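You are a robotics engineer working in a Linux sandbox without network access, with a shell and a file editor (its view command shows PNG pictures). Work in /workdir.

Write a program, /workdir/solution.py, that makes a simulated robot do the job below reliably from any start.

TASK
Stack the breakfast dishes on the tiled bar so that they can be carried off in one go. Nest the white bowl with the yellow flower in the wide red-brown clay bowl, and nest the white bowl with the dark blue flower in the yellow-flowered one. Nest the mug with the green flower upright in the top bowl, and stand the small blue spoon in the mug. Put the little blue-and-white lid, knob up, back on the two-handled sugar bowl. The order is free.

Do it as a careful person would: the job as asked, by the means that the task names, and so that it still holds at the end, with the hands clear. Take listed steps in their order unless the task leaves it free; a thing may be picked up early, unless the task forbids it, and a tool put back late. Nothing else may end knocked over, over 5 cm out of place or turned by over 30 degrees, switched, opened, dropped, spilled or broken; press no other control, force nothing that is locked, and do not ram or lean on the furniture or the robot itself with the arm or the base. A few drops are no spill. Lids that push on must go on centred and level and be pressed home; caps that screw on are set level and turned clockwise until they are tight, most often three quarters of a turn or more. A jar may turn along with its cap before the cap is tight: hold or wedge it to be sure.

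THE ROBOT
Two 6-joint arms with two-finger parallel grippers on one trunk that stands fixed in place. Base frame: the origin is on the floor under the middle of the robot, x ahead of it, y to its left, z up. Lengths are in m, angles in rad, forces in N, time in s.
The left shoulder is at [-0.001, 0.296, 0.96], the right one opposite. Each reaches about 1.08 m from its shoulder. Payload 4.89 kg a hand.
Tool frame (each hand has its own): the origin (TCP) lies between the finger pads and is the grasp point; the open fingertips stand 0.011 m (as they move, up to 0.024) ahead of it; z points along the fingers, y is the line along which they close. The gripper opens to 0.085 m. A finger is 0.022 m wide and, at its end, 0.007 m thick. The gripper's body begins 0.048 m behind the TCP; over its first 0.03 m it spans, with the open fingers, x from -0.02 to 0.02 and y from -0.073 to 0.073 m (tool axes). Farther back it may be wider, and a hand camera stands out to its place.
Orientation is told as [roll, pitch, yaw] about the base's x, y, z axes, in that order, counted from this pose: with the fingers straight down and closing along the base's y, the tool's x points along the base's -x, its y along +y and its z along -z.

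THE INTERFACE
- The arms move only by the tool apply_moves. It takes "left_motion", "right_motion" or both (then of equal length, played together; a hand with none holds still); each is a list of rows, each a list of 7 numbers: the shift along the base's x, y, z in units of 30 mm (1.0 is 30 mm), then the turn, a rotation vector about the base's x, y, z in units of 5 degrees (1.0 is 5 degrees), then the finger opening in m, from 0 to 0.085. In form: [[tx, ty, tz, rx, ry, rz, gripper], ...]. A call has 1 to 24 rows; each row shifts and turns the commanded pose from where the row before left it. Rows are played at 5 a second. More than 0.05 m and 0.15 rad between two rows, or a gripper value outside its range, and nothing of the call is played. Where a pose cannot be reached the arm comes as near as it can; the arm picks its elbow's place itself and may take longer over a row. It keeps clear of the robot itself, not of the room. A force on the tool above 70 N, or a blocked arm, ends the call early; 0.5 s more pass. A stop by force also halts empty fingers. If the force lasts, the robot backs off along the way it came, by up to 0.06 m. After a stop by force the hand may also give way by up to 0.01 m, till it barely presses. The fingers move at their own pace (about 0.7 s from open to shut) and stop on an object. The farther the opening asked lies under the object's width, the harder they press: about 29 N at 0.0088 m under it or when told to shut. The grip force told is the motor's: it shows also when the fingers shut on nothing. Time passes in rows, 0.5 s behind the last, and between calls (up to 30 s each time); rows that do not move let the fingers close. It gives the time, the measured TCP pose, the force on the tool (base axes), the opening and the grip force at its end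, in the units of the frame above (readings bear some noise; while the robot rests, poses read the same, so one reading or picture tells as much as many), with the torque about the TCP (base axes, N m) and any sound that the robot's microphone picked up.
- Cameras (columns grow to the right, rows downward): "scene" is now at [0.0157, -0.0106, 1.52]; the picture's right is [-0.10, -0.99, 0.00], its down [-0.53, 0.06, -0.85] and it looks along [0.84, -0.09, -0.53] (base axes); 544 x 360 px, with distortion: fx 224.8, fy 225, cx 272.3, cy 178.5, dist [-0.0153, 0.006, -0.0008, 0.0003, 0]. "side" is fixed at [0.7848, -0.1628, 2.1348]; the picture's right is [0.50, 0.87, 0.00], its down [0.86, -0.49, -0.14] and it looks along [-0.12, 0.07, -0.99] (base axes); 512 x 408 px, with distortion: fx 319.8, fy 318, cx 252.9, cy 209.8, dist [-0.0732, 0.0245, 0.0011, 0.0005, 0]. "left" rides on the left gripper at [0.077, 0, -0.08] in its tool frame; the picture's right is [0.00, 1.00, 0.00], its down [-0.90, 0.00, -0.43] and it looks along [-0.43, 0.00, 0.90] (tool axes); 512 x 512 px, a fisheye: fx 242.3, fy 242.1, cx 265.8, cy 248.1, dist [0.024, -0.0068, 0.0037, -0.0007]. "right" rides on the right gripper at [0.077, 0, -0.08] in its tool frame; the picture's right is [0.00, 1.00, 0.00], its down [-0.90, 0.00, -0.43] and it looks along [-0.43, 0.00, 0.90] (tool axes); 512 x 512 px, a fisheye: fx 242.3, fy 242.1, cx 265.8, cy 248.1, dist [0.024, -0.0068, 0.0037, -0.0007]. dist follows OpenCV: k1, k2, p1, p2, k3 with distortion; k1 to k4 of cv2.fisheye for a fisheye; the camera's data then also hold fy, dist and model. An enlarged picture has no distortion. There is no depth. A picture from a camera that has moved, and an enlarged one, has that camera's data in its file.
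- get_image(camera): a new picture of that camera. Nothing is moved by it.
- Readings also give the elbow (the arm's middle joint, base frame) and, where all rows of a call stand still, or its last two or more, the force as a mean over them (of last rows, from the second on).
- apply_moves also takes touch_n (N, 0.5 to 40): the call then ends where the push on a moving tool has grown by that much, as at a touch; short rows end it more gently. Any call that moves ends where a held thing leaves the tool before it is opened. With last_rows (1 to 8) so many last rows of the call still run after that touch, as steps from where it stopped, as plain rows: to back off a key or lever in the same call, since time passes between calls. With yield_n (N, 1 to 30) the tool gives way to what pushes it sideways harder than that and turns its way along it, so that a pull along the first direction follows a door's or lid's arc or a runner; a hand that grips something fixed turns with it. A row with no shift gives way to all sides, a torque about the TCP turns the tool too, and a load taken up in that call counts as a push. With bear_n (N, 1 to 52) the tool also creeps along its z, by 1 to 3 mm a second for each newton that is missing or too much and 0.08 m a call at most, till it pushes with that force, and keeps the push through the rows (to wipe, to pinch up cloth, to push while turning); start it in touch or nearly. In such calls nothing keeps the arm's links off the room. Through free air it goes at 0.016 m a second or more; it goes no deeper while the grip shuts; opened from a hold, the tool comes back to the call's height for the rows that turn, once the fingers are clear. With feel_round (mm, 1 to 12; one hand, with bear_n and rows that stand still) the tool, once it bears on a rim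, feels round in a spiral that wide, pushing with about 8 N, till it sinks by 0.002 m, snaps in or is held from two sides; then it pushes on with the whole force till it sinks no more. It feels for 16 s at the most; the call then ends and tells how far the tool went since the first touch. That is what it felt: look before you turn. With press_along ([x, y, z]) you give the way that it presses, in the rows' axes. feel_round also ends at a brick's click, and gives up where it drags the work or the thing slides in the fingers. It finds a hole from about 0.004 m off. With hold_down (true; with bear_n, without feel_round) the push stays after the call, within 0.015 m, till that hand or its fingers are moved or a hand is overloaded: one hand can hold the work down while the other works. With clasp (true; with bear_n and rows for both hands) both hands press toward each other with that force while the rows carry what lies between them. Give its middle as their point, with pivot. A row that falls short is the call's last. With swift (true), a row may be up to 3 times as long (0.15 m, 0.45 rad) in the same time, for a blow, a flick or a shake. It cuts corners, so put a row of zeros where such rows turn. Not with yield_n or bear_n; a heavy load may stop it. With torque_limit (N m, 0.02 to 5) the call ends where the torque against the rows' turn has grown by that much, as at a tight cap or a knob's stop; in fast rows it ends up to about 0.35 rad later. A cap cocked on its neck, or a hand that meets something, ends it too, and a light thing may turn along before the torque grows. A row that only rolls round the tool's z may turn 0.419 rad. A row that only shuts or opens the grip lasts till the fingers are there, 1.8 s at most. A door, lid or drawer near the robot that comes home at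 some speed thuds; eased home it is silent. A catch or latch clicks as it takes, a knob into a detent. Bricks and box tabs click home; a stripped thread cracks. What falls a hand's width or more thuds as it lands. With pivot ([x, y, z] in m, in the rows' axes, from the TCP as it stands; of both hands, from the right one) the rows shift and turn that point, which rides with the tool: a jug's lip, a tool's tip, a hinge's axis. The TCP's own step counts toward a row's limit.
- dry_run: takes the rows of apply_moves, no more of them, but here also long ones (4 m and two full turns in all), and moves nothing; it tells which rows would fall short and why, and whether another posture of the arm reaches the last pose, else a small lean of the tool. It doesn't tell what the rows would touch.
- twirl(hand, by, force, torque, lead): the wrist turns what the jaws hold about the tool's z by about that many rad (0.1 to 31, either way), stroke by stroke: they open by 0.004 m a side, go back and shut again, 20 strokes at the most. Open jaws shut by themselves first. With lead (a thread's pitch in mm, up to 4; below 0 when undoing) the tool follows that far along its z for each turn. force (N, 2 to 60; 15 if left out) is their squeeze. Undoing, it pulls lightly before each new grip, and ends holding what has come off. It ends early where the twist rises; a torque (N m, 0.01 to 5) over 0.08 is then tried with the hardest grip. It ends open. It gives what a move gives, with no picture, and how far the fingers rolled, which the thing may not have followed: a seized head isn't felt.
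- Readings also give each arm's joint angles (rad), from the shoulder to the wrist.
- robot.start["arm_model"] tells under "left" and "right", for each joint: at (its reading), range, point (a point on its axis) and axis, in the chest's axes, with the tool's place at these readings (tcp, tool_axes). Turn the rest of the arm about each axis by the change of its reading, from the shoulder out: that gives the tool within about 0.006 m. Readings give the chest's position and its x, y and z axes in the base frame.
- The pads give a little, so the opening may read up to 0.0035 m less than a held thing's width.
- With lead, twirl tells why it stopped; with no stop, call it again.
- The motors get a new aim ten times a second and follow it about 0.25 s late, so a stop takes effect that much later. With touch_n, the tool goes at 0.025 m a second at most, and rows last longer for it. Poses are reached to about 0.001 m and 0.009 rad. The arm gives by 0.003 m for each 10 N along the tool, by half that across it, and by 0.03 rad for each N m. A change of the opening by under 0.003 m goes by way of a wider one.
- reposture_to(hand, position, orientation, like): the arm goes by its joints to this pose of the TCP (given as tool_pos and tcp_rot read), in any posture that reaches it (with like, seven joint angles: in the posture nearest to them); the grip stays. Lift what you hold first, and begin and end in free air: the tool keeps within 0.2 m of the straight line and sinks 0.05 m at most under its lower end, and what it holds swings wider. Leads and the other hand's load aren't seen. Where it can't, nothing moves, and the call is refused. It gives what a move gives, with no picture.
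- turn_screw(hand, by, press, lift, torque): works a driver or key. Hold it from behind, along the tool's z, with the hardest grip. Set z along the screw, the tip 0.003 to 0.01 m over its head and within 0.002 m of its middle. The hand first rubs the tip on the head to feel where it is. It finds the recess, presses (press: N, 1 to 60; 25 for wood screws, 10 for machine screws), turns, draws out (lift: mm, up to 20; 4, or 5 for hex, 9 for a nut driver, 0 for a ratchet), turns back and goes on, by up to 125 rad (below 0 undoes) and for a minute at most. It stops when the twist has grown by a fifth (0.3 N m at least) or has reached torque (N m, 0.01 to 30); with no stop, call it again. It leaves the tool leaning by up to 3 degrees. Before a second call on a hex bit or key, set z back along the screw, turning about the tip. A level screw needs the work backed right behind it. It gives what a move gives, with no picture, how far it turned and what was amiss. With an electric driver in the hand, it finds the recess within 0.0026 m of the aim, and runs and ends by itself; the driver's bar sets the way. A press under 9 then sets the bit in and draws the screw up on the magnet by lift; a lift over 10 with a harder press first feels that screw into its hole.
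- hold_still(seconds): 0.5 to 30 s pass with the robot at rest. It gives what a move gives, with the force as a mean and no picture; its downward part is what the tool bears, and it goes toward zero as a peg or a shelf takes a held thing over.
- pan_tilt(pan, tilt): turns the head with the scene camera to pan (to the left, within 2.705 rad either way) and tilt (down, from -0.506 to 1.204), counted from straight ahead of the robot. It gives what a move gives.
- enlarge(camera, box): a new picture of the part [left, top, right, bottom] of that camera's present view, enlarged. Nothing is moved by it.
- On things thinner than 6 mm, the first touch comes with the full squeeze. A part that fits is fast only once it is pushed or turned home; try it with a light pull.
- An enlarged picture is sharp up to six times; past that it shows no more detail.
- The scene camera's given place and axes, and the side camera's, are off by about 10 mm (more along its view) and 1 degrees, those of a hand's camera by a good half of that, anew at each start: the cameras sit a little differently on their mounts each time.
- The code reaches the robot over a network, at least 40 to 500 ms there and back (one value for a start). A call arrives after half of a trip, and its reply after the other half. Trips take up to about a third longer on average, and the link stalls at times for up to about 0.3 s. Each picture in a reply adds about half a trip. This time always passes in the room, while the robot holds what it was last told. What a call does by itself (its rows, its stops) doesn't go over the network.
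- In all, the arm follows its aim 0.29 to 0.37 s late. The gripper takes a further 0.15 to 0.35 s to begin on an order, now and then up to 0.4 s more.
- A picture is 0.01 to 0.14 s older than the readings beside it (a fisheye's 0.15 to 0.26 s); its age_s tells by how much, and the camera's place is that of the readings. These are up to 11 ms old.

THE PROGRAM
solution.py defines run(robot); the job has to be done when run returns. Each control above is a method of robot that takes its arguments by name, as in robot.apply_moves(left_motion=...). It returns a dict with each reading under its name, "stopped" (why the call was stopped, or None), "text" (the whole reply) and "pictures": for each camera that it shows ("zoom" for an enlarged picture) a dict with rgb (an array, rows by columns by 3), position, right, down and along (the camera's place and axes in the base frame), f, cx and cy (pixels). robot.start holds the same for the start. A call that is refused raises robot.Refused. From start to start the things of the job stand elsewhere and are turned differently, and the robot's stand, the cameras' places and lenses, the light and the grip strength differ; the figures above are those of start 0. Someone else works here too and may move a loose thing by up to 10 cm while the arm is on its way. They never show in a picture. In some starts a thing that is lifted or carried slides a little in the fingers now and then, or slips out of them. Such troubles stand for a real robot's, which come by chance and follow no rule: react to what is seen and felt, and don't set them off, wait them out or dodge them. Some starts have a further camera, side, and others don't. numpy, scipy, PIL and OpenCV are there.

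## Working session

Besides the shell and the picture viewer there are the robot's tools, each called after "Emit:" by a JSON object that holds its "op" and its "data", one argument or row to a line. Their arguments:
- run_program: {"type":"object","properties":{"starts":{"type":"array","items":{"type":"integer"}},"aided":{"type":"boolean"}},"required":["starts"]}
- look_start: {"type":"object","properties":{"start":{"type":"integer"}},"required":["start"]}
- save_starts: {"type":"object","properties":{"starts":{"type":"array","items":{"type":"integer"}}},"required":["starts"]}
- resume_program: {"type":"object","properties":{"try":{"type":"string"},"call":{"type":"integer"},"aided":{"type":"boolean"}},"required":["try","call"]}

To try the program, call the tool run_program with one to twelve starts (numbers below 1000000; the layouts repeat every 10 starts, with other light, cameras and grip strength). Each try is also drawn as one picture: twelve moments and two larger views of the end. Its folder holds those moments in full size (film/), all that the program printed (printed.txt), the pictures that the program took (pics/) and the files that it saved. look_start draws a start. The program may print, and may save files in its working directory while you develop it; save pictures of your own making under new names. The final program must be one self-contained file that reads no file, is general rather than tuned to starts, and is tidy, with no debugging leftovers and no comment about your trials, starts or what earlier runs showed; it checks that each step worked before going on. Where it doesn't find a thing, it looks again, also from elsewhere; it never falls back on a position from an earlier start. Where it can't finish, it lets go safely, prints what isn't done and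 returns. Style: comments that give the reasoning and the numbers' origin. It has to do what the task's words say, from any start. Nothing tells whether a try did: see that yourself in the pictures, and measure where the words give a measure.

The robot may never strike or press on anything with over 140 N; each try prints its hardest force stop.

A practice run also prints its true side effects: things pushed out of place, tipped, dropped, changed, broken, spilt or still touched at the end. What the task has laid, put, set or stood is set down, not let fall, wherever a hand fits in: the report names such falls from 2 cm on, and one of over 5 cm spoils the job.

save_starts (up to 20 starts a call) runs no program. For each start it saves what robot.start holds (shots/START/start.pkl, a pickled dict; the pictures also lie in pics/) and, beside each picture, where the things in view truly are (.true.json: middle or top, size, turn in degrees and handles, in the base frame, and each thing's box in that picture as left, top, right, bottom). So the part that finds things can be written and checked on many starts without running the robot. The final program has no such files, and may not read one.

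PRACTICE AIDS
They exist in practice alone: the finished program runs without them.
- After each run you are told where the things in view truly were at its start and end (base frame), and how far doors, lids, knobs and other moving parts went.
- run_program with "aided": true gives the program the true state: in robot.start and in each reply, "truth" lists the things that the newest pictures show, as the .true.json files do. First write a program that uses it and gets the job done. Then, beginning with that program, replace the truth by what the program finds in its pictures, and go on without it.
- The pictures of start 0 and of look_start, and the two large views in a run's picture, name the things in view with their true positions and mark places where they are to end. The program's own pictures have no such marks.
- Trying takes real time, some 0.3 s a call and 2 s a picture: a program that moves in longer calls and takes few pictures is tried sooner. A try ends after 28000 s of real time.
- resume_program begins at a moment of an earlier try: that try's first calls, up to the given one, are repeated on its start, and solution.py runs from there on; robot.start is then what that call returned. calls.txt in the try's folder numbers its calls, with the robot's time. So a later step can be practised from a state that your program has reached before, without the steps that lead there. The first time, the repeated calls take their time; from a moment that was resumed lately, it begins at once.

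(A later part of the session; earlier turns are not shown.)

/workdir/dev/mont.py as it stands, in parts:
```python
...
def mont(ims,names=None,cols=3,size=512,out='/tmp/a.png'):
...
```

Emit:
{"op": "run_program", "data": {
  "starts": [20,21,22,23,24,25,26,27,28,29],
  "aided": true
}}

```text
start 20: the program ran to its end; ended at 62 s after 32 calls; force stops 0; side effects: none; picture: runs/006_start20/film.png
truly, at the start (base frame, m): talavera bowl middle [0.583, -0.306, 0.969], turned 35.0 degrees; talavera bowl middle [0.972, -0.276, 0.969], turned -37.0 degrees; talavera mug middle [0.47, 0.206, 0.986], turned -172.0 degrees; enamel spoon middle [0.664, 0.338, 0.942], turned -129.0 degrees; talavera mug top [0.487, 0.209, 0.944], turned -172.0 degrees; sugar bowl lid middle [0.94, -0.026, 0.974], turned -15.0 degrees; sugar bowl middle [0.922, 0.153, 0.985], turned -34.0 degrees; clay bowl middle [0.598, -0.053, 0.965], turned 18.0 degrees
truly, at the end (base frame, m): talavera bowl middle [0.583, -0.306, 0.969], turned 35.0 degrees; talavera bowl middle [0.972, -0.276, 0.969], turned -37.0 degrees; talavera mug middle [0.47, 0.206, 0.986], turned -172.0 degrees; enamel spoon middle [0.664, 0.338, 0.942], turned -129.0 degrees; sugar bowl lid middle [0.94, -0.026, 0.974], turned -15.0 degrees; sugar bowl middle [0.922, 0.153, 0.985], turned -34.0 degrees; clay bowl middle [0.598, -0.053, 0.965], turned 18.0 degrees
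right 9 [ 0.0003 -0.0041 -0.0004  0.      0.      0.    ] [-0.59 -0.56  1.53  0.97  1.57 -0.59] 2.7
left 8 [ 0.0023  0.0007 -0.0001  0.      0.      0.    ] [-0.12 -0.27  1.44  1.17  1.57 -0.12] 5.1
left 9 [-0.0029 -0.0006  0.0004 -0.0003 -0.0002  0.0004] [0.56 0.01 1.27 1.12 2.26 0.51] 8.0
left 18 [ 0.      0.0004 -0.0001  0.0013  0.0038  0.001 ] [ 0.35  0.21  1.14  1.35  1.57 -1.55] 12.8
left 17 [ 0.0024 -0.0015 -0.0006  0.0018 -0.0004  0.0049] [0.31 0.35 1.13 1.93 1.62 0.1 ] 17.3
left 9 [-0.0019  0.002  -0.0003  0.     -0.002  -0.005 ] [0.36 0.56 0.79 1.06 1.47 0.34] 20.2
left 10 [ 0.0003 -0.0014  0.     -0.0017  0.0011 -0.003 ] [0.22 0.28 1.1  1.28 1.29 1.2 ] 23.5
left 11 [-0.0002 -0.0004  0.0008 -0.0012  0.0027  0.    ] [0.38 0.09 1.33 1.42 1.57 2.38] 26.8
left 19 [ 0.0003  0.002  -0.0014 -0.005   0.      0.003 ] [-0.59 -0.56  1.53  0.97  1.57 -0.59] 31.8
left 14 [ 0.0005 -0.0033  0.0012  0.002  -0.002   0.002 ] [0.7  0.08 1.08 1.15 1.57 0.7 ] 36.9
left 14 [ 0.0008  0.0039  0.0004 -0.      0.004  -0.005 ] [-0.59 -0.56  1.53  0.97  1.57 -0.59] 42.4
right 18 [-0.0013  0.0038  0.0025 -0.0025  0.0012  0.001 ] [ 0.17  0.09  1.28  1.37  1.57 -1.73] 46.9
right 18 [ 0.0004  0.0003 -0.0016 -0.0045 -0.001  -0.0042] [0.15 0.28 1.22 1.95 1.63 0.13] 51.6
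right 9 [ 0.0004  0.     -0.0022  0.0019 -0.002  -0.0006] [0.21 0.42 1.   1.12 1.51 0.2 ] 54.5
right 11 [-0.0011 -0.001   0.0013  0.0024 -0.0019 -0.0009] [0.04 0.24 1.14 1.23 1.31 1.02] 57.9
right 11 [ 0.0009  0.0003 -0.0012  0.0027 -0.0013  0.004 ] [ 0.19 -0.03  1.46  1.42  1.57  2.19] 61.2

start 21: the program ran to its end; ended at 64 s after 32 calls; force stops 0; side effects: none; picture: runs/006_start21/film.png
truly, at the start (base frame, m): talavera bowl middle [0.514, -0.31, 0.969], turned 178.0 degrees; talavera bowl middle [0.923, -0.308, 0.969], turned -117.0 degrees; talavera mug middle [0.659, 0.197, 0.986], turned 26.0 degrees; enamel spoon middle [0.552, 0.242, 0.942], turned 83.0 degrees; talavera mug top [0.643, 0.19, 0.944], turned 26.0 degrees; sugar bowl lid middle [0.905, -0.069, 0.974], turned -66.0 degrees; sugar bowl middle [0.994, 0.22, 0.985], turned 90.0 degrees; clay bowl middle [0.543, -0.029, 0.965], turned 17.0 degrees
truly, at the end (base frame, m): talavera bowl middle [0.514, -0.31, 0.969], turned 178.0 degrees; talavera bowl middle [0.923, -0.308, 0.969], turned -117.0 degrees; talavera mug middle [0.659, 0.197, 0.986], turned 26.0 degrees; enamel spoon middle [0.552, 0.242, 0.942], turned 83.0 degrees; talavera mug top [0.643, 0.19, 0.944], turned 26.0 degrees; sugar bowl lid middle [0.905, -0.069, 0.974], turned -66.0 degrees; sugar bowl middle [0.994, 0.22, 0.985], turned 90.0 degrees; clay bowl middle [0.543, -0.029, 0.965], turned 17.0 degrees
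right 9 [ 0.0003 -0.0011  0.      0.      0.      0.    ] [-0.59 -0.56  1.53  0.97  1.57 -0.59] 2.6
left 8 [ 0.0006 -0.0001 -0.0001  0.      0.      0.    ] [-0.12 -0.27  1.44  1.17  1.57 -0.12] 5.0
left 9 [ 0.0005  0.0001 -0.0003  0.0004 -0.0023 -0.0004] [0.56 0.01 1.27 1.12 2.26 0.51] 8.2
left 18 [-0.0007 -0.0001 -0.0002 -0.001  -0.0028 -0.002 ] [ 0.35  0.21  1.14  1.35  1.57 -1.55] 13.1
left 17 [ 0.     -0.0002 -0.0001 -0.0058  0.0032 -0.0011] [0.31 0.35 1.13 1.93 1.62 0.1 ] 17.8
left 9 [-0.0009 -0.0005 -0.0004 -0.      0.005  -0.002 ] [0.36 0.56 0.79 1.06 1.47 0.34] 20.9
left 10 [ 0.0013 -0.0004  0.      0.0039 -0.0014  0.0017] [0.22 0.28 1.1  1.28 1.29 1.2 ] 24.2
left 11 [-0.001   0.0006  0.0001 -0.0018 -0.0008 -0.002 ] [0.38 0.09 1.33 1.42 1.57 2.38] 27.7
left 19 [ 0.0004  0.      0.0005  0.004  -0.004   0.007 ] [-0.59 -0.56  1.53  0.97  1.57 -0.59] 32.8
left 14 [ 0.0005 -0.0009 -0.0002 -0.005   0.002  -0.003 ] [0.7  0.08 1.08 1.15 1.57 0.7 ] 38.4
left 14 [ 0.0003  0.0007 -0.0003  0.002  -0.003  -0.002 ] [-0.59 -0.56  1.53  0.97  1.57 -0.59] 44.1
right 18 [-0.0002  0.0011  0.001   0.0029 -0.0022  0.001 ] [ 0.17  0.09  1.28  1.37  1.57 -1.73] 48.6
right 18 [-0.0006  0.     -0.0019  0.0036 -0.001  -0.0003] [0.15 0.28 1.22 1.95 1.63 0.13] 53.5
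right 9 [ 0.0008 -0.0009 -0.0003 -0.0019  0.002   0.0006] [0.21 0.42 1.   1.12 1.51 0.2 ] 56.6
right 11 [-0.0006  0.0006  0.0003  0.      0.      0.004 ] [0.04 0.24 1.14 1.23 1.31 1.02] 60.1
right 11 [-0.0003  0.0003  0.0008  0.0002 -0.0045  0.    ] [ 0.19 -0.03  1.46  1.42  1.57  2.19] 63.7

start 22: the program ran to its end; ended at 68 s after 32 calls; force stops 0; side effects: none; picture: runs/006_start22/film.png
truly, at the start (base frame, m): talavera bowl middle [0.507, -0.23, 0.969], turned -59.0 degrees; talavera bowl middle [0.962, -0.083, 0.969], turned -95.0 degrees; talavera mug middle [0.464, 0.529, 0.986], turned 123.0 degrees; enamel spoon middle [0.507, 0.696, 0.942], turned 114.0 degrees; talavera mug top [0.473, 0.514, 0.944], turned 123.0 degrees; sugar bowl lid middle [0.733, 0.017, 0.974], turned 123.0 degrees; sugar bowl middle [0.973, 0.247, 0.985], turned 85.0 degrees; clay bowl middle [0.464, 0.099, 0.965], turned 0.0 degrees
truly, at the end (base frame, m): talavera bowl middle [0.507, -0.23, 0.969], turned -59.0 degrees; talavera bowl middle [0.962, -0.083, 0.969], turned -95.0 degrees; talavera mug middle [0.464, 0.529, 0.986], turned 123.0 degrees; enamel spoon middle [0.507, 0.696, 0.942], turned 114.0 degrees; talavera mug top [0.473, 0.514, 0.944], turned 123.0 degrees; sugar bowl lid middle [0.733, 0.017, 0.974], turned 123.0 degrees; sugar bowl middle [0.973, 0.247, 0.985], turned 85.0 degrees; clay bowl middle [0.464, 0.099, 0.965], turned 0.0 degrees
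right 14 [-0.0006  0.0007 -0.0005  0.      0.      0.    ] [-0.59 -0.56  1.53  0.97  1.57 -0.59] 3.6
left 7 [ 0.0016 -0.0007  0.0005  0.      0.      0.    ] [-0.12 -0.27  1.44  1.17  1.57 -0.12] 6.0
left 9 [-0.0012  0.0011  0.0003 -0.0035  0.0044 -0.0013] [0.56 0.01 1.27 1.12 2.26 0.51] 9.3
left 18 [-0.0006 -0.0011 -0.0006 -0.0035 -0.0041  0.002 ] [ 0.35  0.21  1.14  1.35  1.57 -1.55] 14.4
left 17 [ 0.0016  0.001  -0.0011 -0.0022 -0.0016  0.0001] [0.31 0.35 1.13 1.93 1.62 0.1 ] 19.3
left 9 [-0.0009 -0.0005  0.0002  0.0019  0.     -0.0036] [0.36 0.56 0.79 1.06 1.47 0.34] 22.6
left 10 [-0.0001  0.0006 -0.0008 -0.0017  0.0011  0.002 ] [0.22 0.28 1.1  1.28 1.29 1.2 ] 26.2
left 11 [-0.0002 -0.0006  0.0008  0.0008 -0.0018  0.003 ] [0.38 0.09 1.33 1.42 1.57 2.38] 30.0
left 18 [ 0.0024  0.0005  0.0006  0.004   0.002  -0.003 ] [-0.59 -0.56  1.53  0.97  1.57 -0.59] 35.1
left 14 [-0.0009 -0.0021 -0.002   0.     -0.002  -0.002 ] [0.7  0.08 1.08 1.15 1.57 0.7 ] 40.9
left 14 [-0.0004  0.0017 -0.0007 -0.002  -0.002   0.007 ] [-0.59 -0.56  1.53  0.97  1.57 -0.59] 47.0
right 18 [-0.0001 -0.0012  0.      0.0012  0.0025  0.003 ] [ 0.17  0.09  1.28  1.37  1.57 -1.73] 51.5
right 18 [ 0.0017  0.001   0.0009 -0.0027  0.002  -0.0013] [0.15 0.28 1.22 1.95 1.63 0.13] 56.6
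right 9 [-0.0014  0.     -0.0001  0.0019  0.002  -0.0026] [0.21 0.42 1.   1.12 1.51 0.2 ] 60.0
right 11 [-0.0004 -0.0002  0.0002 -0.0032  0.0013  0.0039] [0.04 0.24 1.14 1.23 1.31 1.02] 63.7
right 11 [ 0.0013 -0.0001 -0.0005  0.0019 -0.0031 -0.002 ] [ 0.19 -0.03  1.46  1.42  1.57  2.19] 67.4

start 23: the program ran to its end; ended at 62 s after 32 calls; force stops 0; side effects: none; picture: runs/006_start23/film.png
truly, at the start (base frame, m): talavera bowl middle [0.625, -0.32, 0.969], turned -5.0 degrees; talavera bowl middle [1.04, -0.299, 0.969], turned 51.0 degrees; talavera mug middle [0.688, 0.18, 0.986], turned -45.0 degrees; enamel spoon middle [0.588, 0.431, 0.942], turned 176.0 degrees; talavera mug top [0.676, 0.192, 0.944], turned -45.0 degrees; sugar bowl lid middle [0.931, -0.096, 0.974], turned -102.0 degrees; sugar bowl middle [0.973, 0.194, 0.985], turned 167.0 degrees; clay bowl middle [0.664, -0.113, 0.965], turned -83.0 degrees
truly, at the end (base frame, m): talavera bowl middle [0.625, -0.32, 0.969], turned -5.0 degrees; talavera bowl middle [1.04, -0.299, 0.969], turned 51.0 degrees; talavera mug middle [0.688, 0.18, 0.986], turned -45.0 degrees; enamel spoon middle [0.588, 0.431, 0.942], turned 176.0 degrees; talavera mug top [0.676, 0.192, 0.944], turned -45.0 degrees; sugar bowl lid middle [0.931, -0.096, 0.974], turned -102.0 degrees; sugar bowl middle [0.973, 0.194, 0.985], turned 167.0 degrees; clay bowl middle [0.664, -0.113, 0.965], turned -83.0 degrees
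right 9 [-0.0013 -0.0023  0.0014  0.      0.      0.    ] [-0.59 -0.56  1.53  0.97  1.57 -0.59] 2.7
left 7 [ 0.0001 -0.0012 -0.0005  0.      0.      0.    ] [-0.12 -0.27  1.44  1.17  1.57 -0.12] 4.9
left 9 [-0.0004  0.0012  0.0004  0.0014  0.0036  0.0006] [0.56 0.01 1.27 1.12 2.26 0.51] 8.0
left 18 [ 0.0008 -0.0004  0.0007 -0.0038  0.0013 -0.001 ] [ 0.35  0.21  1.14  1.35  1.57 -1.55] 12.8
left 17 [-0.0003 -0.0007  0.0001 -0.0048 -0.0011  0.0018] [0.31 0.35 1.13 1.93 1.62 0.1 ] 17.4
left 9 [ 0.0023  0.0011  0.0002  0.0057  0.003  -0.0018] [0.36 0.56 0.79 1.06 1.47 0.34] 20.4
left 11 [-0.0024  0.0001  0.0001  0.0007 -0.0027 -0.0014] [0.22 0.28 1.1  1.28 1.29 1.2 ] 23.7
left 11 [ 0.0003 -0.0012  0.      0.0003 -0.0054  0.001 ] [0.38 0.09 1.33 1.42 1.57 2.38] 27.1
left 18 [ 0.0003  0.002   0.0002  0.007   0.002  -0.002 ] [-0.59 -0.56  1.53  0.97  1.57 -0.59] 31.9
left 14 [-0.001  -0.0011 -0.0014 -0.002  -0.003   0.003 ] [0.7  0.08 1.08 1.15 1.57 0.7 ] 37.3
left 14 [ 0.0021  0.0008  0.0016 -0.002  -0.003   0.003 ] [-0.59 -0.56  1.53  0.97  1.57 -0.59] 42.9
right 18 [ 0.0028  0.0011 -0.0015 -0.0009 -0.0035  0.001 ] [ 0.17  0.09  1.28  1.37  1.57 -1.73] 47.3
right 18 [-0.0017  0.     -0.0003  0.0018 -0.003   0.0029] [0.15 0.28 1.22 1.95 1.63 0.13] 52.1
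right 8 [0.0012 0.0012 0.0009 0.0048 0.001  0.0005] [0.21 0.42 1.   1.12 1.51 0.2 ] 54.8
right 11 [-0.0002 -0.0006 -0.0006 -0.0047  0.0072 -0.0023] [0.04 0.24 1.14 1.23 1.31 1.02] 58.2
right 11 [-0.001   0.0014 -0.0004 -0.0008 -0.0018 -0.    ] [ 0.19 -0.03  1.46  1.42  1.57  2.19] 61.6

start 24: the program ran to its end; ended at 55 s after 32 calls; force stops 0; side effects: none; picture: runs/006_start24/film.png
truly, at the start (base frame, m): talavera bowl middle [0.533, -0.268, 0.969], turned -125.0 degrees; talavera bowl middle [0.839, -0.201, 0.969], turned 94.0 degrees; talavera mug middle [0.563, 0.283, 0.986], turned 35.0 degrees; enamel spoon middle [0.523, 0.51, 0.942], turned -76.0 degrees; talavera mug top [0.549, 0.273, 0.944], turned 35.0 degrees; sugar bowl lid middle [0.804, -0.005, 0.974], turned -98.0 degrees; sugar bowl middle [0.897, 0.159, 0.985], turned -142.0 degrees; clay bowl middle [0.506, -0.02, 0.965], turned -90.0 degrees
truly, at the end (base frame, m): talavera bowl middle [0.533, -0.268, 0.969], turned -125.0 degrees; talavera bowl middle [0.839, -0.201, 0.969], turned 94.0 degrees; talavera mug middle [0.563, 0.283, 0.986], turned 35.0 degrees; enamel spoon middle [0.523, 0.51, 0.942], turned -76.0 degrees; talavera mug top [0.549, 0.273, 0.944], turned 35.0 degrees; sugar bowl lid middle [0.804, -0.005, 0.974], turned -98.0 degrees; sugar bowl middle [0.897, 0.159, 0.985], turned -142.0 degrees; clay bowl middle [0.506, -0.02, 0.965], turned -90.0 degrees
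right 10 [ 0.0006 -0.0007  0.0023 -0.004   0.      0.    ] [-0.59 -0.56  1.53  0.97  1.57 -0.59] 2.7
left 6 [-0.0028 -0.0015 -0.0026  0.002   0.      0.    ] [-0.12 -0.27  1.44  1.17  1.57 -0.12] 4.6
left 9 [ 0.0014  0.0013  0.0031 -0.0006 -0.0021  0.0024] [0.56 0.01 1.27 1.12 2.26 0.51] 7.1
left 18 [ 0.0008 -0.0004 -0.0001  0.      0.     -0.004 ] [ 0.35  0.21  1.14  1.35  1.57 -1.55] 11.5
left 17 [ 0.001   0.0007  0.0004 -0.002  -0.0006  0.0011] [0.31 0.35 1.13 1.93 1.62 0.1 ] 15.7
left 9 [-0.0005  0.001  -0.0014  0.      0.005   0.002 ] [0.36 0.56 0.79 1.06 1.47 0.34] 18.2
left 11 [-0.0012 -0.0011  0.0001  0.0042 -0.0027 -0.007 ] [0.22 0.28 1.1  1.28 1.29 1.2 ] 21.2
left 11 [ 0.0014 -0.0004 -0.0007 -0.0029 -0.0057  0.003 ] [0.38 0.09 1.33 1.42 1.57 2.38] 24.2
left 18 [ 0.0005  0.0005 -0.0011  0.      0.      0.003 ] [-0.59 -0.56  1.53  0.97  1.57 -0.59] 28.6
left 14 [-0.002  -0.0012  0.0007  0.      0.      0.002 ] [0.7  0.08 1.08 1.15 1.57 0.7 ] 33.2
left 14 [ 0.0001  0.0018  0.0022  0.003  -0.004  -0.005 ] [-0.59 -0.56  1.53  0.97  1.57 -0.59] 38.2
right 18 [-0.003   0.0021 -0.0027  0.0009  0.0035  0.003 ] [ 0.17  0.09  1.28  1.37  1.57 -1.73] 42.5
right 18 [ 0.0017 -0.0006  0.0012  0.0018  0.     -0.0061] [0.15 0.28 1.22 1.95 1.63 0.13] 46.8
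right 9 [-0.0015 -0.0029 -0.0002  0.0019  0.003   0.0084] [0.21 0.42 1.   1.12 1.51 0.2 ] 49.4
right 10 [ 0.0021  0.0017 -0.0009 -0.0006 -0.0027 -0.0026] [0.04 0.24 1.14 1.23 1.31 1.02] 52.2
right 11 [-0.0002  0.001  -0.0001  0.0035  0.0028 -0.003 ] [ 0.19 -0.03  1.46  1.42  1.57  2.19] 55.1

start 25: the program ran to its end; ended at 65 s after 32 calls; force stops 0; side effects: none; picture: runs/006_start25/film.png
truly, at the start (base frame, m): talavera bowl middle [0.638, -0.335, 0.969], turned 97.0 degrees; talavera bowl middle [0.958, -0.366, 0.969], turned -159.0 degrees; talavera mug middle [0.447, 0.32, 0.986], turned -169.0 degrees; enamel spoon middle [0.632, 0.292, 0.942], turned -135.0 degrees; talavera mug top [0.464, 0.323, 0.944], turned -169.0 degrees; sugar bowl lid middle [0.851, -0.161, 0.974], turned 122.0 degrees; sugar bowl middle [0.936, 0.116, 0.985], turned -51.0 degrees; clay bowl middle [0.588, -0.115, 0.965], turned -105.0 degrees
truly, at the end (base frame, m): talavera bowl middle [0.638, -0.335, 0.969], turned 97.0 degrees; talavera bowl middle [0.958, -0.366, 0.969], turned -159.0 degrees; talavera mug middle [0.447, 0.32, 0.986], turned -169.0 degrees; enamel spoon middle [0.632, 0.292, 0.942], turned -135.0 degrees; talavera mug top [0.464, 0.323, 0.944], turned -169.0 degrees; sugar bowl lid middle [0.851, -0.161, 0.974], turned 122.0 degrees; sugar bowl middle [0.936, 0.116, 0.985], turned -51.0 degrees; clay bowl middle [0.588, -0.115, 0.965], turned -105.0 degrees
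right 10 [ 0.0007 -0.0015  0.     -0.004   0.      0.    ] [-0.59 -0.56  1.53  0.97  1.57 -0.59] 2.8
left 7 [-0.0015  0.0014 -0.0002  0.      0.      0.    ] [-0.12 -0.27  1.44  1.17  1.57 -0.12] 5.2
left 9 [ 0.0023 -0.0018  0.0006 -0.0006 -0.0021  0.0044] [0.56 0.01 1.27 1.12 2.26 0.51] 8.3
left 18 [-0.0006  0.0012 -0.0006 -0.0041  0.0035 -0.006 ] [ 0.35  0.21  1.14  1.35  1.57 -1.55] 13.3
left 17 [-0.0008 -0.002  -0.0005  0.0017  0.0037  0.0064] [0.31 0.35 1.13 1.93 1.62 0.1 ] 18.1
left 9 [-0.0007 -0.0003 -0.0003 -0.      0.003  -0.007 ] [0.36 0.56 0.79 1.06 1.47 0.34] 21.3
left 10 [ 0.0012  0.0006  0.0005 -0.0003 -0.0078  0.0051] [0.22 0.28 1.1  1.28 1.29 1.2 ] 24.7
left 11 [ 0.0009  0.0005 -0.0007 -0.0021  0.0045 -0.004 ] [0.38 0.09 1.33 1.42 1.57 2.38] 28.3
left 19 [-0.0025  0.0008  0.0012 -0.002   0.      0.002 ] [-0.59 -0.56  1.53  0.97  1.57 -0.59] 33.5
left 14 [ 0.0017 -0.0003 -0.0016 -0.002   0.      0.002 ] [0.7  0.08 1.08 1.15 1.57 0.7 ] 39.0
left 14 [-0.0006  0.0014  0.0011 -0.002   0.      0.002 ] [-0.59 -0.56  1.53  0.97  1.57 -0.59] 44.9
right 18 [-0.0012  0.0014 -0.0002  0.0038  0.0013  0.001 ] [ 0.17  0.09  1.28  1.37  1.57 -1.73] 49.4
right 18 [ 0.0002  0.0003 -0.0001  0.0018  0.006  -0.0011] [0.15 0.28 1.22 1.95 1.63 0.13] 54.4
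right 9 [ 0.0011  0.0005 -0.0007  0.0019 -0.006  -0.0006] [0.21 0.42 1.   1.12 1.51 0.2 ] 57.6
right 11 [-0.0005 -0.0018  0.0006  0.0025  0.0016  0.004 ] [0.04 0.24 1.14 1.23 1.31 1.02] 61.2
right 11 [ 0.      0.0003  0.0004  0.0014 -0.0017 -0.001 ] [ 0.19 -0.03  1.46  1.42  1.57  2.19] 64.8

start 26: the program ran to its end; ended at 59 s after 32 calls; force stops 0; side effects: none; picture: runs/006_start26/film.png
truly, at the start (base frame, m): talavera bowl middle [0.614, -0.274, 0.969], turned -98.0 degrees; talavera bowl middle [0.819, -0.217, 0.969], turned 13.0 degrees; talavera mug middle [0.473, 0.281, 0.986], turned 152.0 degrees; enamel spoon middle [0.63, 0.297, 0.942], turned -88.0 degrees; talavera mug top [0.488, 0.273, 0.944], turned 152.0 degrees; sugar bowl lid middle [0.827, -0.002, 0.974], turned 171.0 degrees; sugar bowl middle [0.97, 0.138, 0.985], turned 97.0 degrees; clay bowl middle [0.563, -0.023, 0.965], turned -4.0 degrees
truly, at the end (base frame, m): talavera bowl middle [0.614, -0.274, 0.969], turned -98.0 degrees; talavera bowl middle [0.819, -0.217, 0.969], turned 13.0 degrees; talavera mug middle [0.473, 0.281, 0.986], turned 152.0 degrees; enamel spoon middle [0.63, 0.297, 0.942], turned -88.0 degrees; talavera mug top [0.488, 0.273, 0.944], turned 152.0 degrees; sugar bowl lid middle [0.827, -0.002, 0.974], turned 171.0 degrees; sugar bowl middle [0.97, 0.138, 0.985], turned 97.0 degrees; clay bowl middle [0.563, -0.023, 0.965], turned -4.0 degrees
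right 10 [ 0.0004  0.0003  0.0007 -0.003   0.      0.    ] [-0.59 -0.56  1.53  0.97  1.57 -0.59] 2.8
left 8 [ 0.0013 -0.0002 -0.0004  0.      0.      0.    ] [-0.12 -0.27  1.44  1.17  1.57 -0.12] 5.2
left 9 [-0.0007  0.0012  0.0001 -0.0037  0.0034  0.0017] [0.56 0.01 1.27 1.12 2.26 0.51] 8.0
left 18 [ 0.0001 -0.0008  0.0002 -0.0026 -0.0044 -0.003 ] [ 0.35  0.21  1.14  1.35  1.57 -1.55] 12.6
left 17 [ 0.0001 -0.0003 -0.0004 -0.0046 -0.0001  0.0008] [0.31 0.35 1.13 1.93 1.62 0.1 ] 16.9
left 9 [ 0.     -0.0001  0.0001  0.0019 -0.002  -0.0026] [0.36 0.56 0.79 1.06 1.47 0.34] 19.7
left 10 [ 0.      0.      0.0003 -0.      0.      0.002 ] [0.22 0.28 1.1  1.28 1.29 1.2 ] 22.7
left 11 [ 0.0001  0.0005  0.0004 -0.0002 -0.0045  0.002 ] [0.38 0.09 1.33 1.42 1.57 2.38] 25.9
left 18 [-0.0013  0.     -0.0001  0.004  -0.003  -0.004 ] [-0.59 -0.56  1.53  0.97  1.57 -0.59] 30.5
left 14 [ 0.0012  0.0005 -0.0007  0.002  -0.002   0.003 ] [0.7  0.08 1.08 1.15 1.57 0.7 ] 35.5
left 14 [-0.0008  0.0007  0.0006  0.002  -0.002   0.003 ] [-0.59 -0.56  1.53  0.97  1.57 -0.59] 40.8
right 18 [ 0.0001 -0.0008  0.0006  0.0009  0.0066  0.003 ] [ 0.17  0.09  1.28  1.37  1.57 -1.73] 45.2
right 18 [-0.0007  0.0005  0.     -0.0027 -0.003  -0.0063] [0.15 0.28 1.22 1.95 1.63 0.13] 49.8
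right 8 [-0.0005  0.0007 -0.0011  0.0019  0.005   0.0014] [0.21 0.42 1.   1.12 1.51 0.2 ] 52.4
right 11 [ 0.0002 -0.0006  0.0008  0.0015  0.0032  0.0006] [0.04 0.24 1.14 1.23 1.31 1.02] 55.5
right 11 [ 0.0002 -0.0005 -0.0005 -0.0035 -0.0028  0.002 ] [ 0.19 -0.03  1.46  1.42  1.57  2.19] 58.7

start 27: the program ran to its end; ended at 62 s after 32 calls; force stops 0; side effects: none; picture: runs/006_start27/film.png
truly, at the start (base frame, m): talavera bowl middle [0.614, -0.355, 0.969], turned -128.0 degrees; talavera bowl middle [0.907, -0.256, 0.969], turned -47.0 degrees; talavera mug middle [0.465, 0.274, 0.986], turned 98.0 degrees; enamel spoon middle [0.47, 0.499, 0.942], turned 42.0 degrees; talavera mug top [0.467, 0.257, 0.944], turned 98.0 degrees; sugar bowl lid middle [0.894, -0.052, 0.974], turned 11.0 degrees; sugar bowl middle [0.949, 0.131, 0.985], turned 173.0 degrees; clay bowl middle [0.514, -0.092, 0.965], turned 80.0 degrees
truly, at the end (base frame, m): talavera bowl middle [0.614, -0.355, 0.969], turned -128.0 degrees; talavera bowl middle [0.907, -0.256, 0.969], turned -47.0 degrees; talavera mug middle [0.465, 0.274, 0.986], turned 98.0 degrees; enamel spoon middle [0.47, 0.499, 0.942], turned 42.0 degrees; talavera mug top [0.467, 0.257, 0.944], turned 98.0 degrees; sugar bowl lid middle [0.894, -0.052, 0.974], turned 11.0 degrees; sugar bowl middle [0.949, 0.131, 0.985], turned 173.0 degrees; clay bowl middle [0.514, -0.092, 0.965], turned 80.0 degrees
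right 10 [-0.0019 -0.0022 -0.0012 -0.003   0.      0.    ] [-0.59 -0.56  1.53  0.97  1.57 -0.59] 2.8
left 6 [-0.0025  0.0006  0.0001  0.002   0.      0.    ] [-0.12 -0.27  1.44  1.17  1.57 -0.12] 4.9
left 9 [ 0.0016  0.      0.0006 -0.0038  0.0025 -0.0003] [0.56 0.01 1.27 1.12 2.26 0.51] 7.8
left 18 [ 0.001   0.      0.0013 -0.0054 -0.0003 -0.001 ] [ 0.35  0.21  1.14  1.35  1.57 -1.55] 12.6
left 17 [-0.0005 -0.0016 -0.0028  0.0022  0.0016  0.0049] [0.31 0.35 1.13 1.93 1.62 0.1 ] 17.1
left 9 [ 0.0005 -0.0001  0.0011 -0.0048  0.005  -0.0035] [0.36 0.56 0.79 1.06 1.47 0.34] 20.1
left 10 [-0.0006  0.0001  0.0004  0.0017 -0.0011  0.005 ] [0.22 0.28 1.1  1.28 1.29 1.2 ] 23.3
left 11 [ 0.0002  0.0004  0.0005  0.001   0.0027 -0.005 ] [0.38 0.09 1.33 1.42 1.57 2.38] 26.7
left 19 [ 0.0006  0.0006 -0.002   0.002   0.005   0.002 ] [-0.59 -0.56  1.53  0.97  1.57 -0.59] 31.6
left 14 [-0.0015 -0.0007  0.0032 -0.002  -0.005   0.    ] [0.7  0.08 1.08 1.15 1.57 0.7 ] 36.9
left 14 [ 0.0007  0.0008 -0.0003  0.004  -0.      0.002 ] [-0.59 -0.56  1.53  0.97  1.57 -0.59] 42.4
right 18 [ 0.0017  0.0014  0.0033 -0.0023  0.0066  0.003 ] [ 0.17  0.09  1.28  1.37  1.57 -1.73] 46.9
right 18 [-0.0004 -0.0004 -0.0021 -0.0018 -0.     -0.0059] [0.15 0.28 1.22 1.95 1.63 0.13] 51.6
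right 9 [ 0.0017  0.0001 -0.0006  0.     -0.002   0.    ] [0.21 0.42 1.   1.12 1.51 0.2 ] 54.6
right 11 [-0.0016  0.0013 -0.0002 -0.     -0.      0.006 ] [0.04 0.24 1.14 1.23 1.31 1.02] 57.9
right 11 [-0.0001 -0.0005  0.0003  0.0015 -0.004  -0.003 ] [ 0.19 -0.03  1.46  1.42  1.57  2.19] 61.3

start 28: the program ran to its end; ended at 56 s after 32 calls; force stops 0; side effects: none; picture: runs/006_start28/film.png
truly, at the start (base frame, m): talavera bowl middle [0.539, -0.295, 0.969], turned -12.0 degrees; talavera bowl middle [0.792, -0.294, 0.969], turned -16.0 degrees; talavera mug middle [0.426, 0.112, 0.986], turned 97.0 degrees; enamel spoon middle [0.553, 0.155, 0.942], turned -121.0 degrees; talavera mug top [0.428, 0.095, 0.944], turned 97.0 degrees; sugar bowl lid middle [0.679, -0.108, 0.974], turned 133.0 degrees; sugar bowl middle [0.962, 0.261, 0.985], turned 179.0 degrees; clay bowl middle [0.445, -0.089, 0.965], turned 91.0 degrees
truly, at the end (base frame, m): talavera bowl middle [0.539, -0.295, 0.969], turned -12.0 degrees; talavera bowl middle [0.792, -0.294, 0.969], turned -16.0 degrees; talavera mug middle [0.426, 0.112, 0.986], turned 97.0 degrees; enamel spoon middle [0.553, 0.155, 0.942], turned -121.0 degrees; talavera mug top [0.428, 0.095, 0.944], turned 97.0 degrees; sugar bowl lid middle [0.679, -0.108, 0.974], turned 133.0 degrees; sugar bowl middle [0.962, 0.261, 0.985], turned 179.0 degrees; clay bowl middle [0.445, -0.089, 0.965], turned 91.0 degrees
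right 7 [ 0.0001  0.001  -0.0014  0.      0.      0.    ] [-0.59 -0.56  1.53  0.97  1.57 -0.59] 2.1
left 9 [-0.0015  0.0047 -0.001   0.      0.      0.    ] [-0.12 -0.27  1.44  1.17  1.57 -0.12] 4.6
left 9 [ 0.0005 -0.0032  0.0003  0.0051  0.002   0.0003] [0.56 0.01 1.27 1.12 2.26 0.51] 7.2
left 18 [ 0.0011 -0.0007  0.     -0.005   0.007   0.004 ] [ 0.35  0.21  1.14  1.35  1.57 -1.55] 11.6
left 17 [-0.0002 -0.0005  0.0023  0.0056  0.005   0.0012] [0.31 0.35 1.13 1.93 1.62 0.1 ] 15.8
left 9 [ 0.0003  0.0007 -0.001  -0.0048 -0.002  -0.0005] [0.36 0.56 0.79 1.06 1.47 0.34] 18.3
left 11 [-0.0001 -0.0014 -0.0004 -0.0012  0.0019  0.0017] [0.22 0.28 1.1  1.28 1.29 1.2 ] 21.3
left 11 [-0.0001  0.0023 -0.0016  0.001   0.0027 -0.004 ] [0.38 0.09 1.33 1.42 1.57 2.38] 24.3
left 19 [-0.001  -0.0011  0.     -0.002   0.004   0.003 ] [-0.59 -0.56  1.53  0.97  1.57 -0.59] 28.9
left 14 [-0.0022 -0.0021  0.001   0.      0.      0.002 ] [0.7  0.08 1.08 1.15 1.57 0.7 ] 33.7
left 14 [ 0.0031  0.0019 -0.0022  0.      0.002   0.002 ] [-0.59 -0.56  1.53  0.97  1.57 -0.59] 38.7
right 18 [-0.0003 -0.0011  0.0019 -0.0054  0.0003  0.003 ] [ 0.17  0.09  1.28  1.37  1.57 -1.73] 43.1
right 18 [ 0.0013  0.0008  0.0003 -0.0027 -0.005  -0.0063] [0.15 0.28 1.22 1.95 1.63 0.13] 47.7
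right 8 [-0.0002  0.0007 -0.0008  0.0019  0.002   0.0064] [0.21 0.42 1.   1.12 1.51 0.2 ] 50.1
right 10 [-0.0005 -0.0017 -0.0003 -0.0006 -0.0027 -0.0076] [0.04 0.24 1.14 1.23 1.31 1.02] 52.9
right 11 [ 0.001  -0.0002  0.0011  0.0008  0.0018  0.002 ] [ 0.19 -0.03  1.46  1.42  1.57  2.19] 55.9

start 29: the program ran to its end; ended at 60 s after 32 calls; force stops 0; side effects: none; picture: runs/006_start29/film.png
truly, at the start (base frame, m): talavera bowl middle [0.5, -0.34, 0.969], turned 75.0 degrees; talavera bowl middle [0.965, -0.309, 0.969], turned -40.0 degrees; talavera mug middle [0.541, 0.131, 0.986], turned -94.0 degrees; enamel spoon middle [0.415, 0.508, 0.942], turned -55.0 degrees; talavera mug top [0.542, 0.148, 0.944], turned -94.0 degrees; sugar bowl lid middle [0.833, -0.103, 0.974], turned 106.0 degrees; sugar bowl middle [0.816, 0.162, 0.985], turned 40.0 degrees; clay bowl middle [0.464, -0.113, 0.965], turned -88.0 degrees; ceramic elephant middle [0.726, 0.453, 1.041], turned -66.0 degrees
truly, at the end (base frame, m): talavera bowl middle [0.5, -0.34, 0.969], turned 75.0 degrees; talavera bowl middle [0.965, -0.309, 0.969], turned -40.0 degrees; talavera mug middle [0.541, 0.131, 0.986], turned -94.0 degrees; enamel spoon middle [0.415, 0.508, 0.942], turned -55.0 degrees; talavera mug top [0.542, 0.148, 0.944], turned -94.0 degrees; sugar bowl lid middle [0.833, -0.103, 0.974], turned 106.0 degrees; sugar bowl middle [0.816, 0.162, 0.985], turned 40.0 degrees; clay bowl middle [0.464, -0.113, 0.965], turned -88.0 degrees
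right 9 [ 0.0005 -0.0006 -0.0009  0.      0.      0.    ] [-0.59 -0.56  1.53  0.97  1.57 -0.59] 2.6
left 7 [-0.0004  0.     -0.0002  0.      0.      0.    ] [-0.12 -0.27  1.44  1.17  1.57 -0.12] 4.8
left 9 [ 0.0003 -0.0005 -0.0005  0.0009  0.0007  0.0026] [0.56 0.01 1.27 1.12 2.26 0.51] 7.6
left 18 [ 0.      0.0003  0.0021 -0.0025  0.0051 -0.001 ] [ 0.35  0.21  1.14  1.35  1.57 -1.55] 12.2
left 17 [ 0.0003 -0.0004 -0.0008  0.0009 -0.0002 -0.0006] [0.31 0.35 1.13 1.93 1.62 0.1 ] 16.6
left 9 [-0.0001  0.0003  0.0007  0.0019  0.002  -0.0026] [0.36 0.56 0.79 1.06 1.47 0.34] 19.5
left 10 [0.0004 0.0004 0.     0.0027 0.0005 0.0004] [0.22 0.28 1.1  1.28 1.29 1.2 ] 22.5
left 11 [-0.0003 -0.0002  0.0002 -0.0019 -0.0031  0.003 ] [0.38 0.09 1.33 1.42 1.57 2.38] 25.7
left 18 [ 0.0009 -0.0005 -0.0002  0.002   0.002  -0.005 ] [-0.59 -0.56  1.53  0.97  1.57 -0.59] 30.3
left 14 [-0.001   0.0007  0.0001  0.002  -0.003   0.002 ] [0.7  0.08 1.08 1.15 1.57 0.7 ] 35.4
left 14 [ 0.0007  0.     -0.0003 -0.     -0.002   0.004 ] [-0.59 -0.56  1.53  0.97  1.57 -0.59] 40.7
right 18 [ 0.0008 -0.0007  0.0003  0.0035 -0.0009  0.001 ] [ 0.17  0.09  1.28  1.37  1.57 -1.73] 45.1
right 18 [-0.0011  0.0013  0.0012  0.0018  0.002  -0.0021] [0.15 0.28 1.22 1.95 1.63 0.13] 49.9
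right 9 [ 0.0002 -0.0003 -0.0008  0.0048  0.001  -0.0015] [0.21 0.42 1.   1.12 1.51 0.2 ] 52.7
right 11 [-0.0002 -0.0006  0.0004 -0.001   0.0016  0.0046] [0.04 0.24 1.14 1.23 1.31 1.02] 56.0
right 11 [ 0.0002  0.0005  0.0004 -0.0035 -0.0028 -0.    ] [ 0.19 -0.03  1.46  1.42  1.57  2.19] 59.2
```

```bash
cd /workdir && cat > /tmp/v.py <<'E'
import sys; sys.path.insert(0,'/workdir/dev')
from lib0 import *; from mont import *
L=pickle.load(open(f'runs/006_start{sys.argv[1]}/log.pkl','rb'))[1:]
mont([list(r['pictures'].values())[0]['rgb'] for n,r,_ in L],[n for n,_,_ in L],cols=4,size=450)
E
python /tmp/v.py 29
```

```text
(no output)
```

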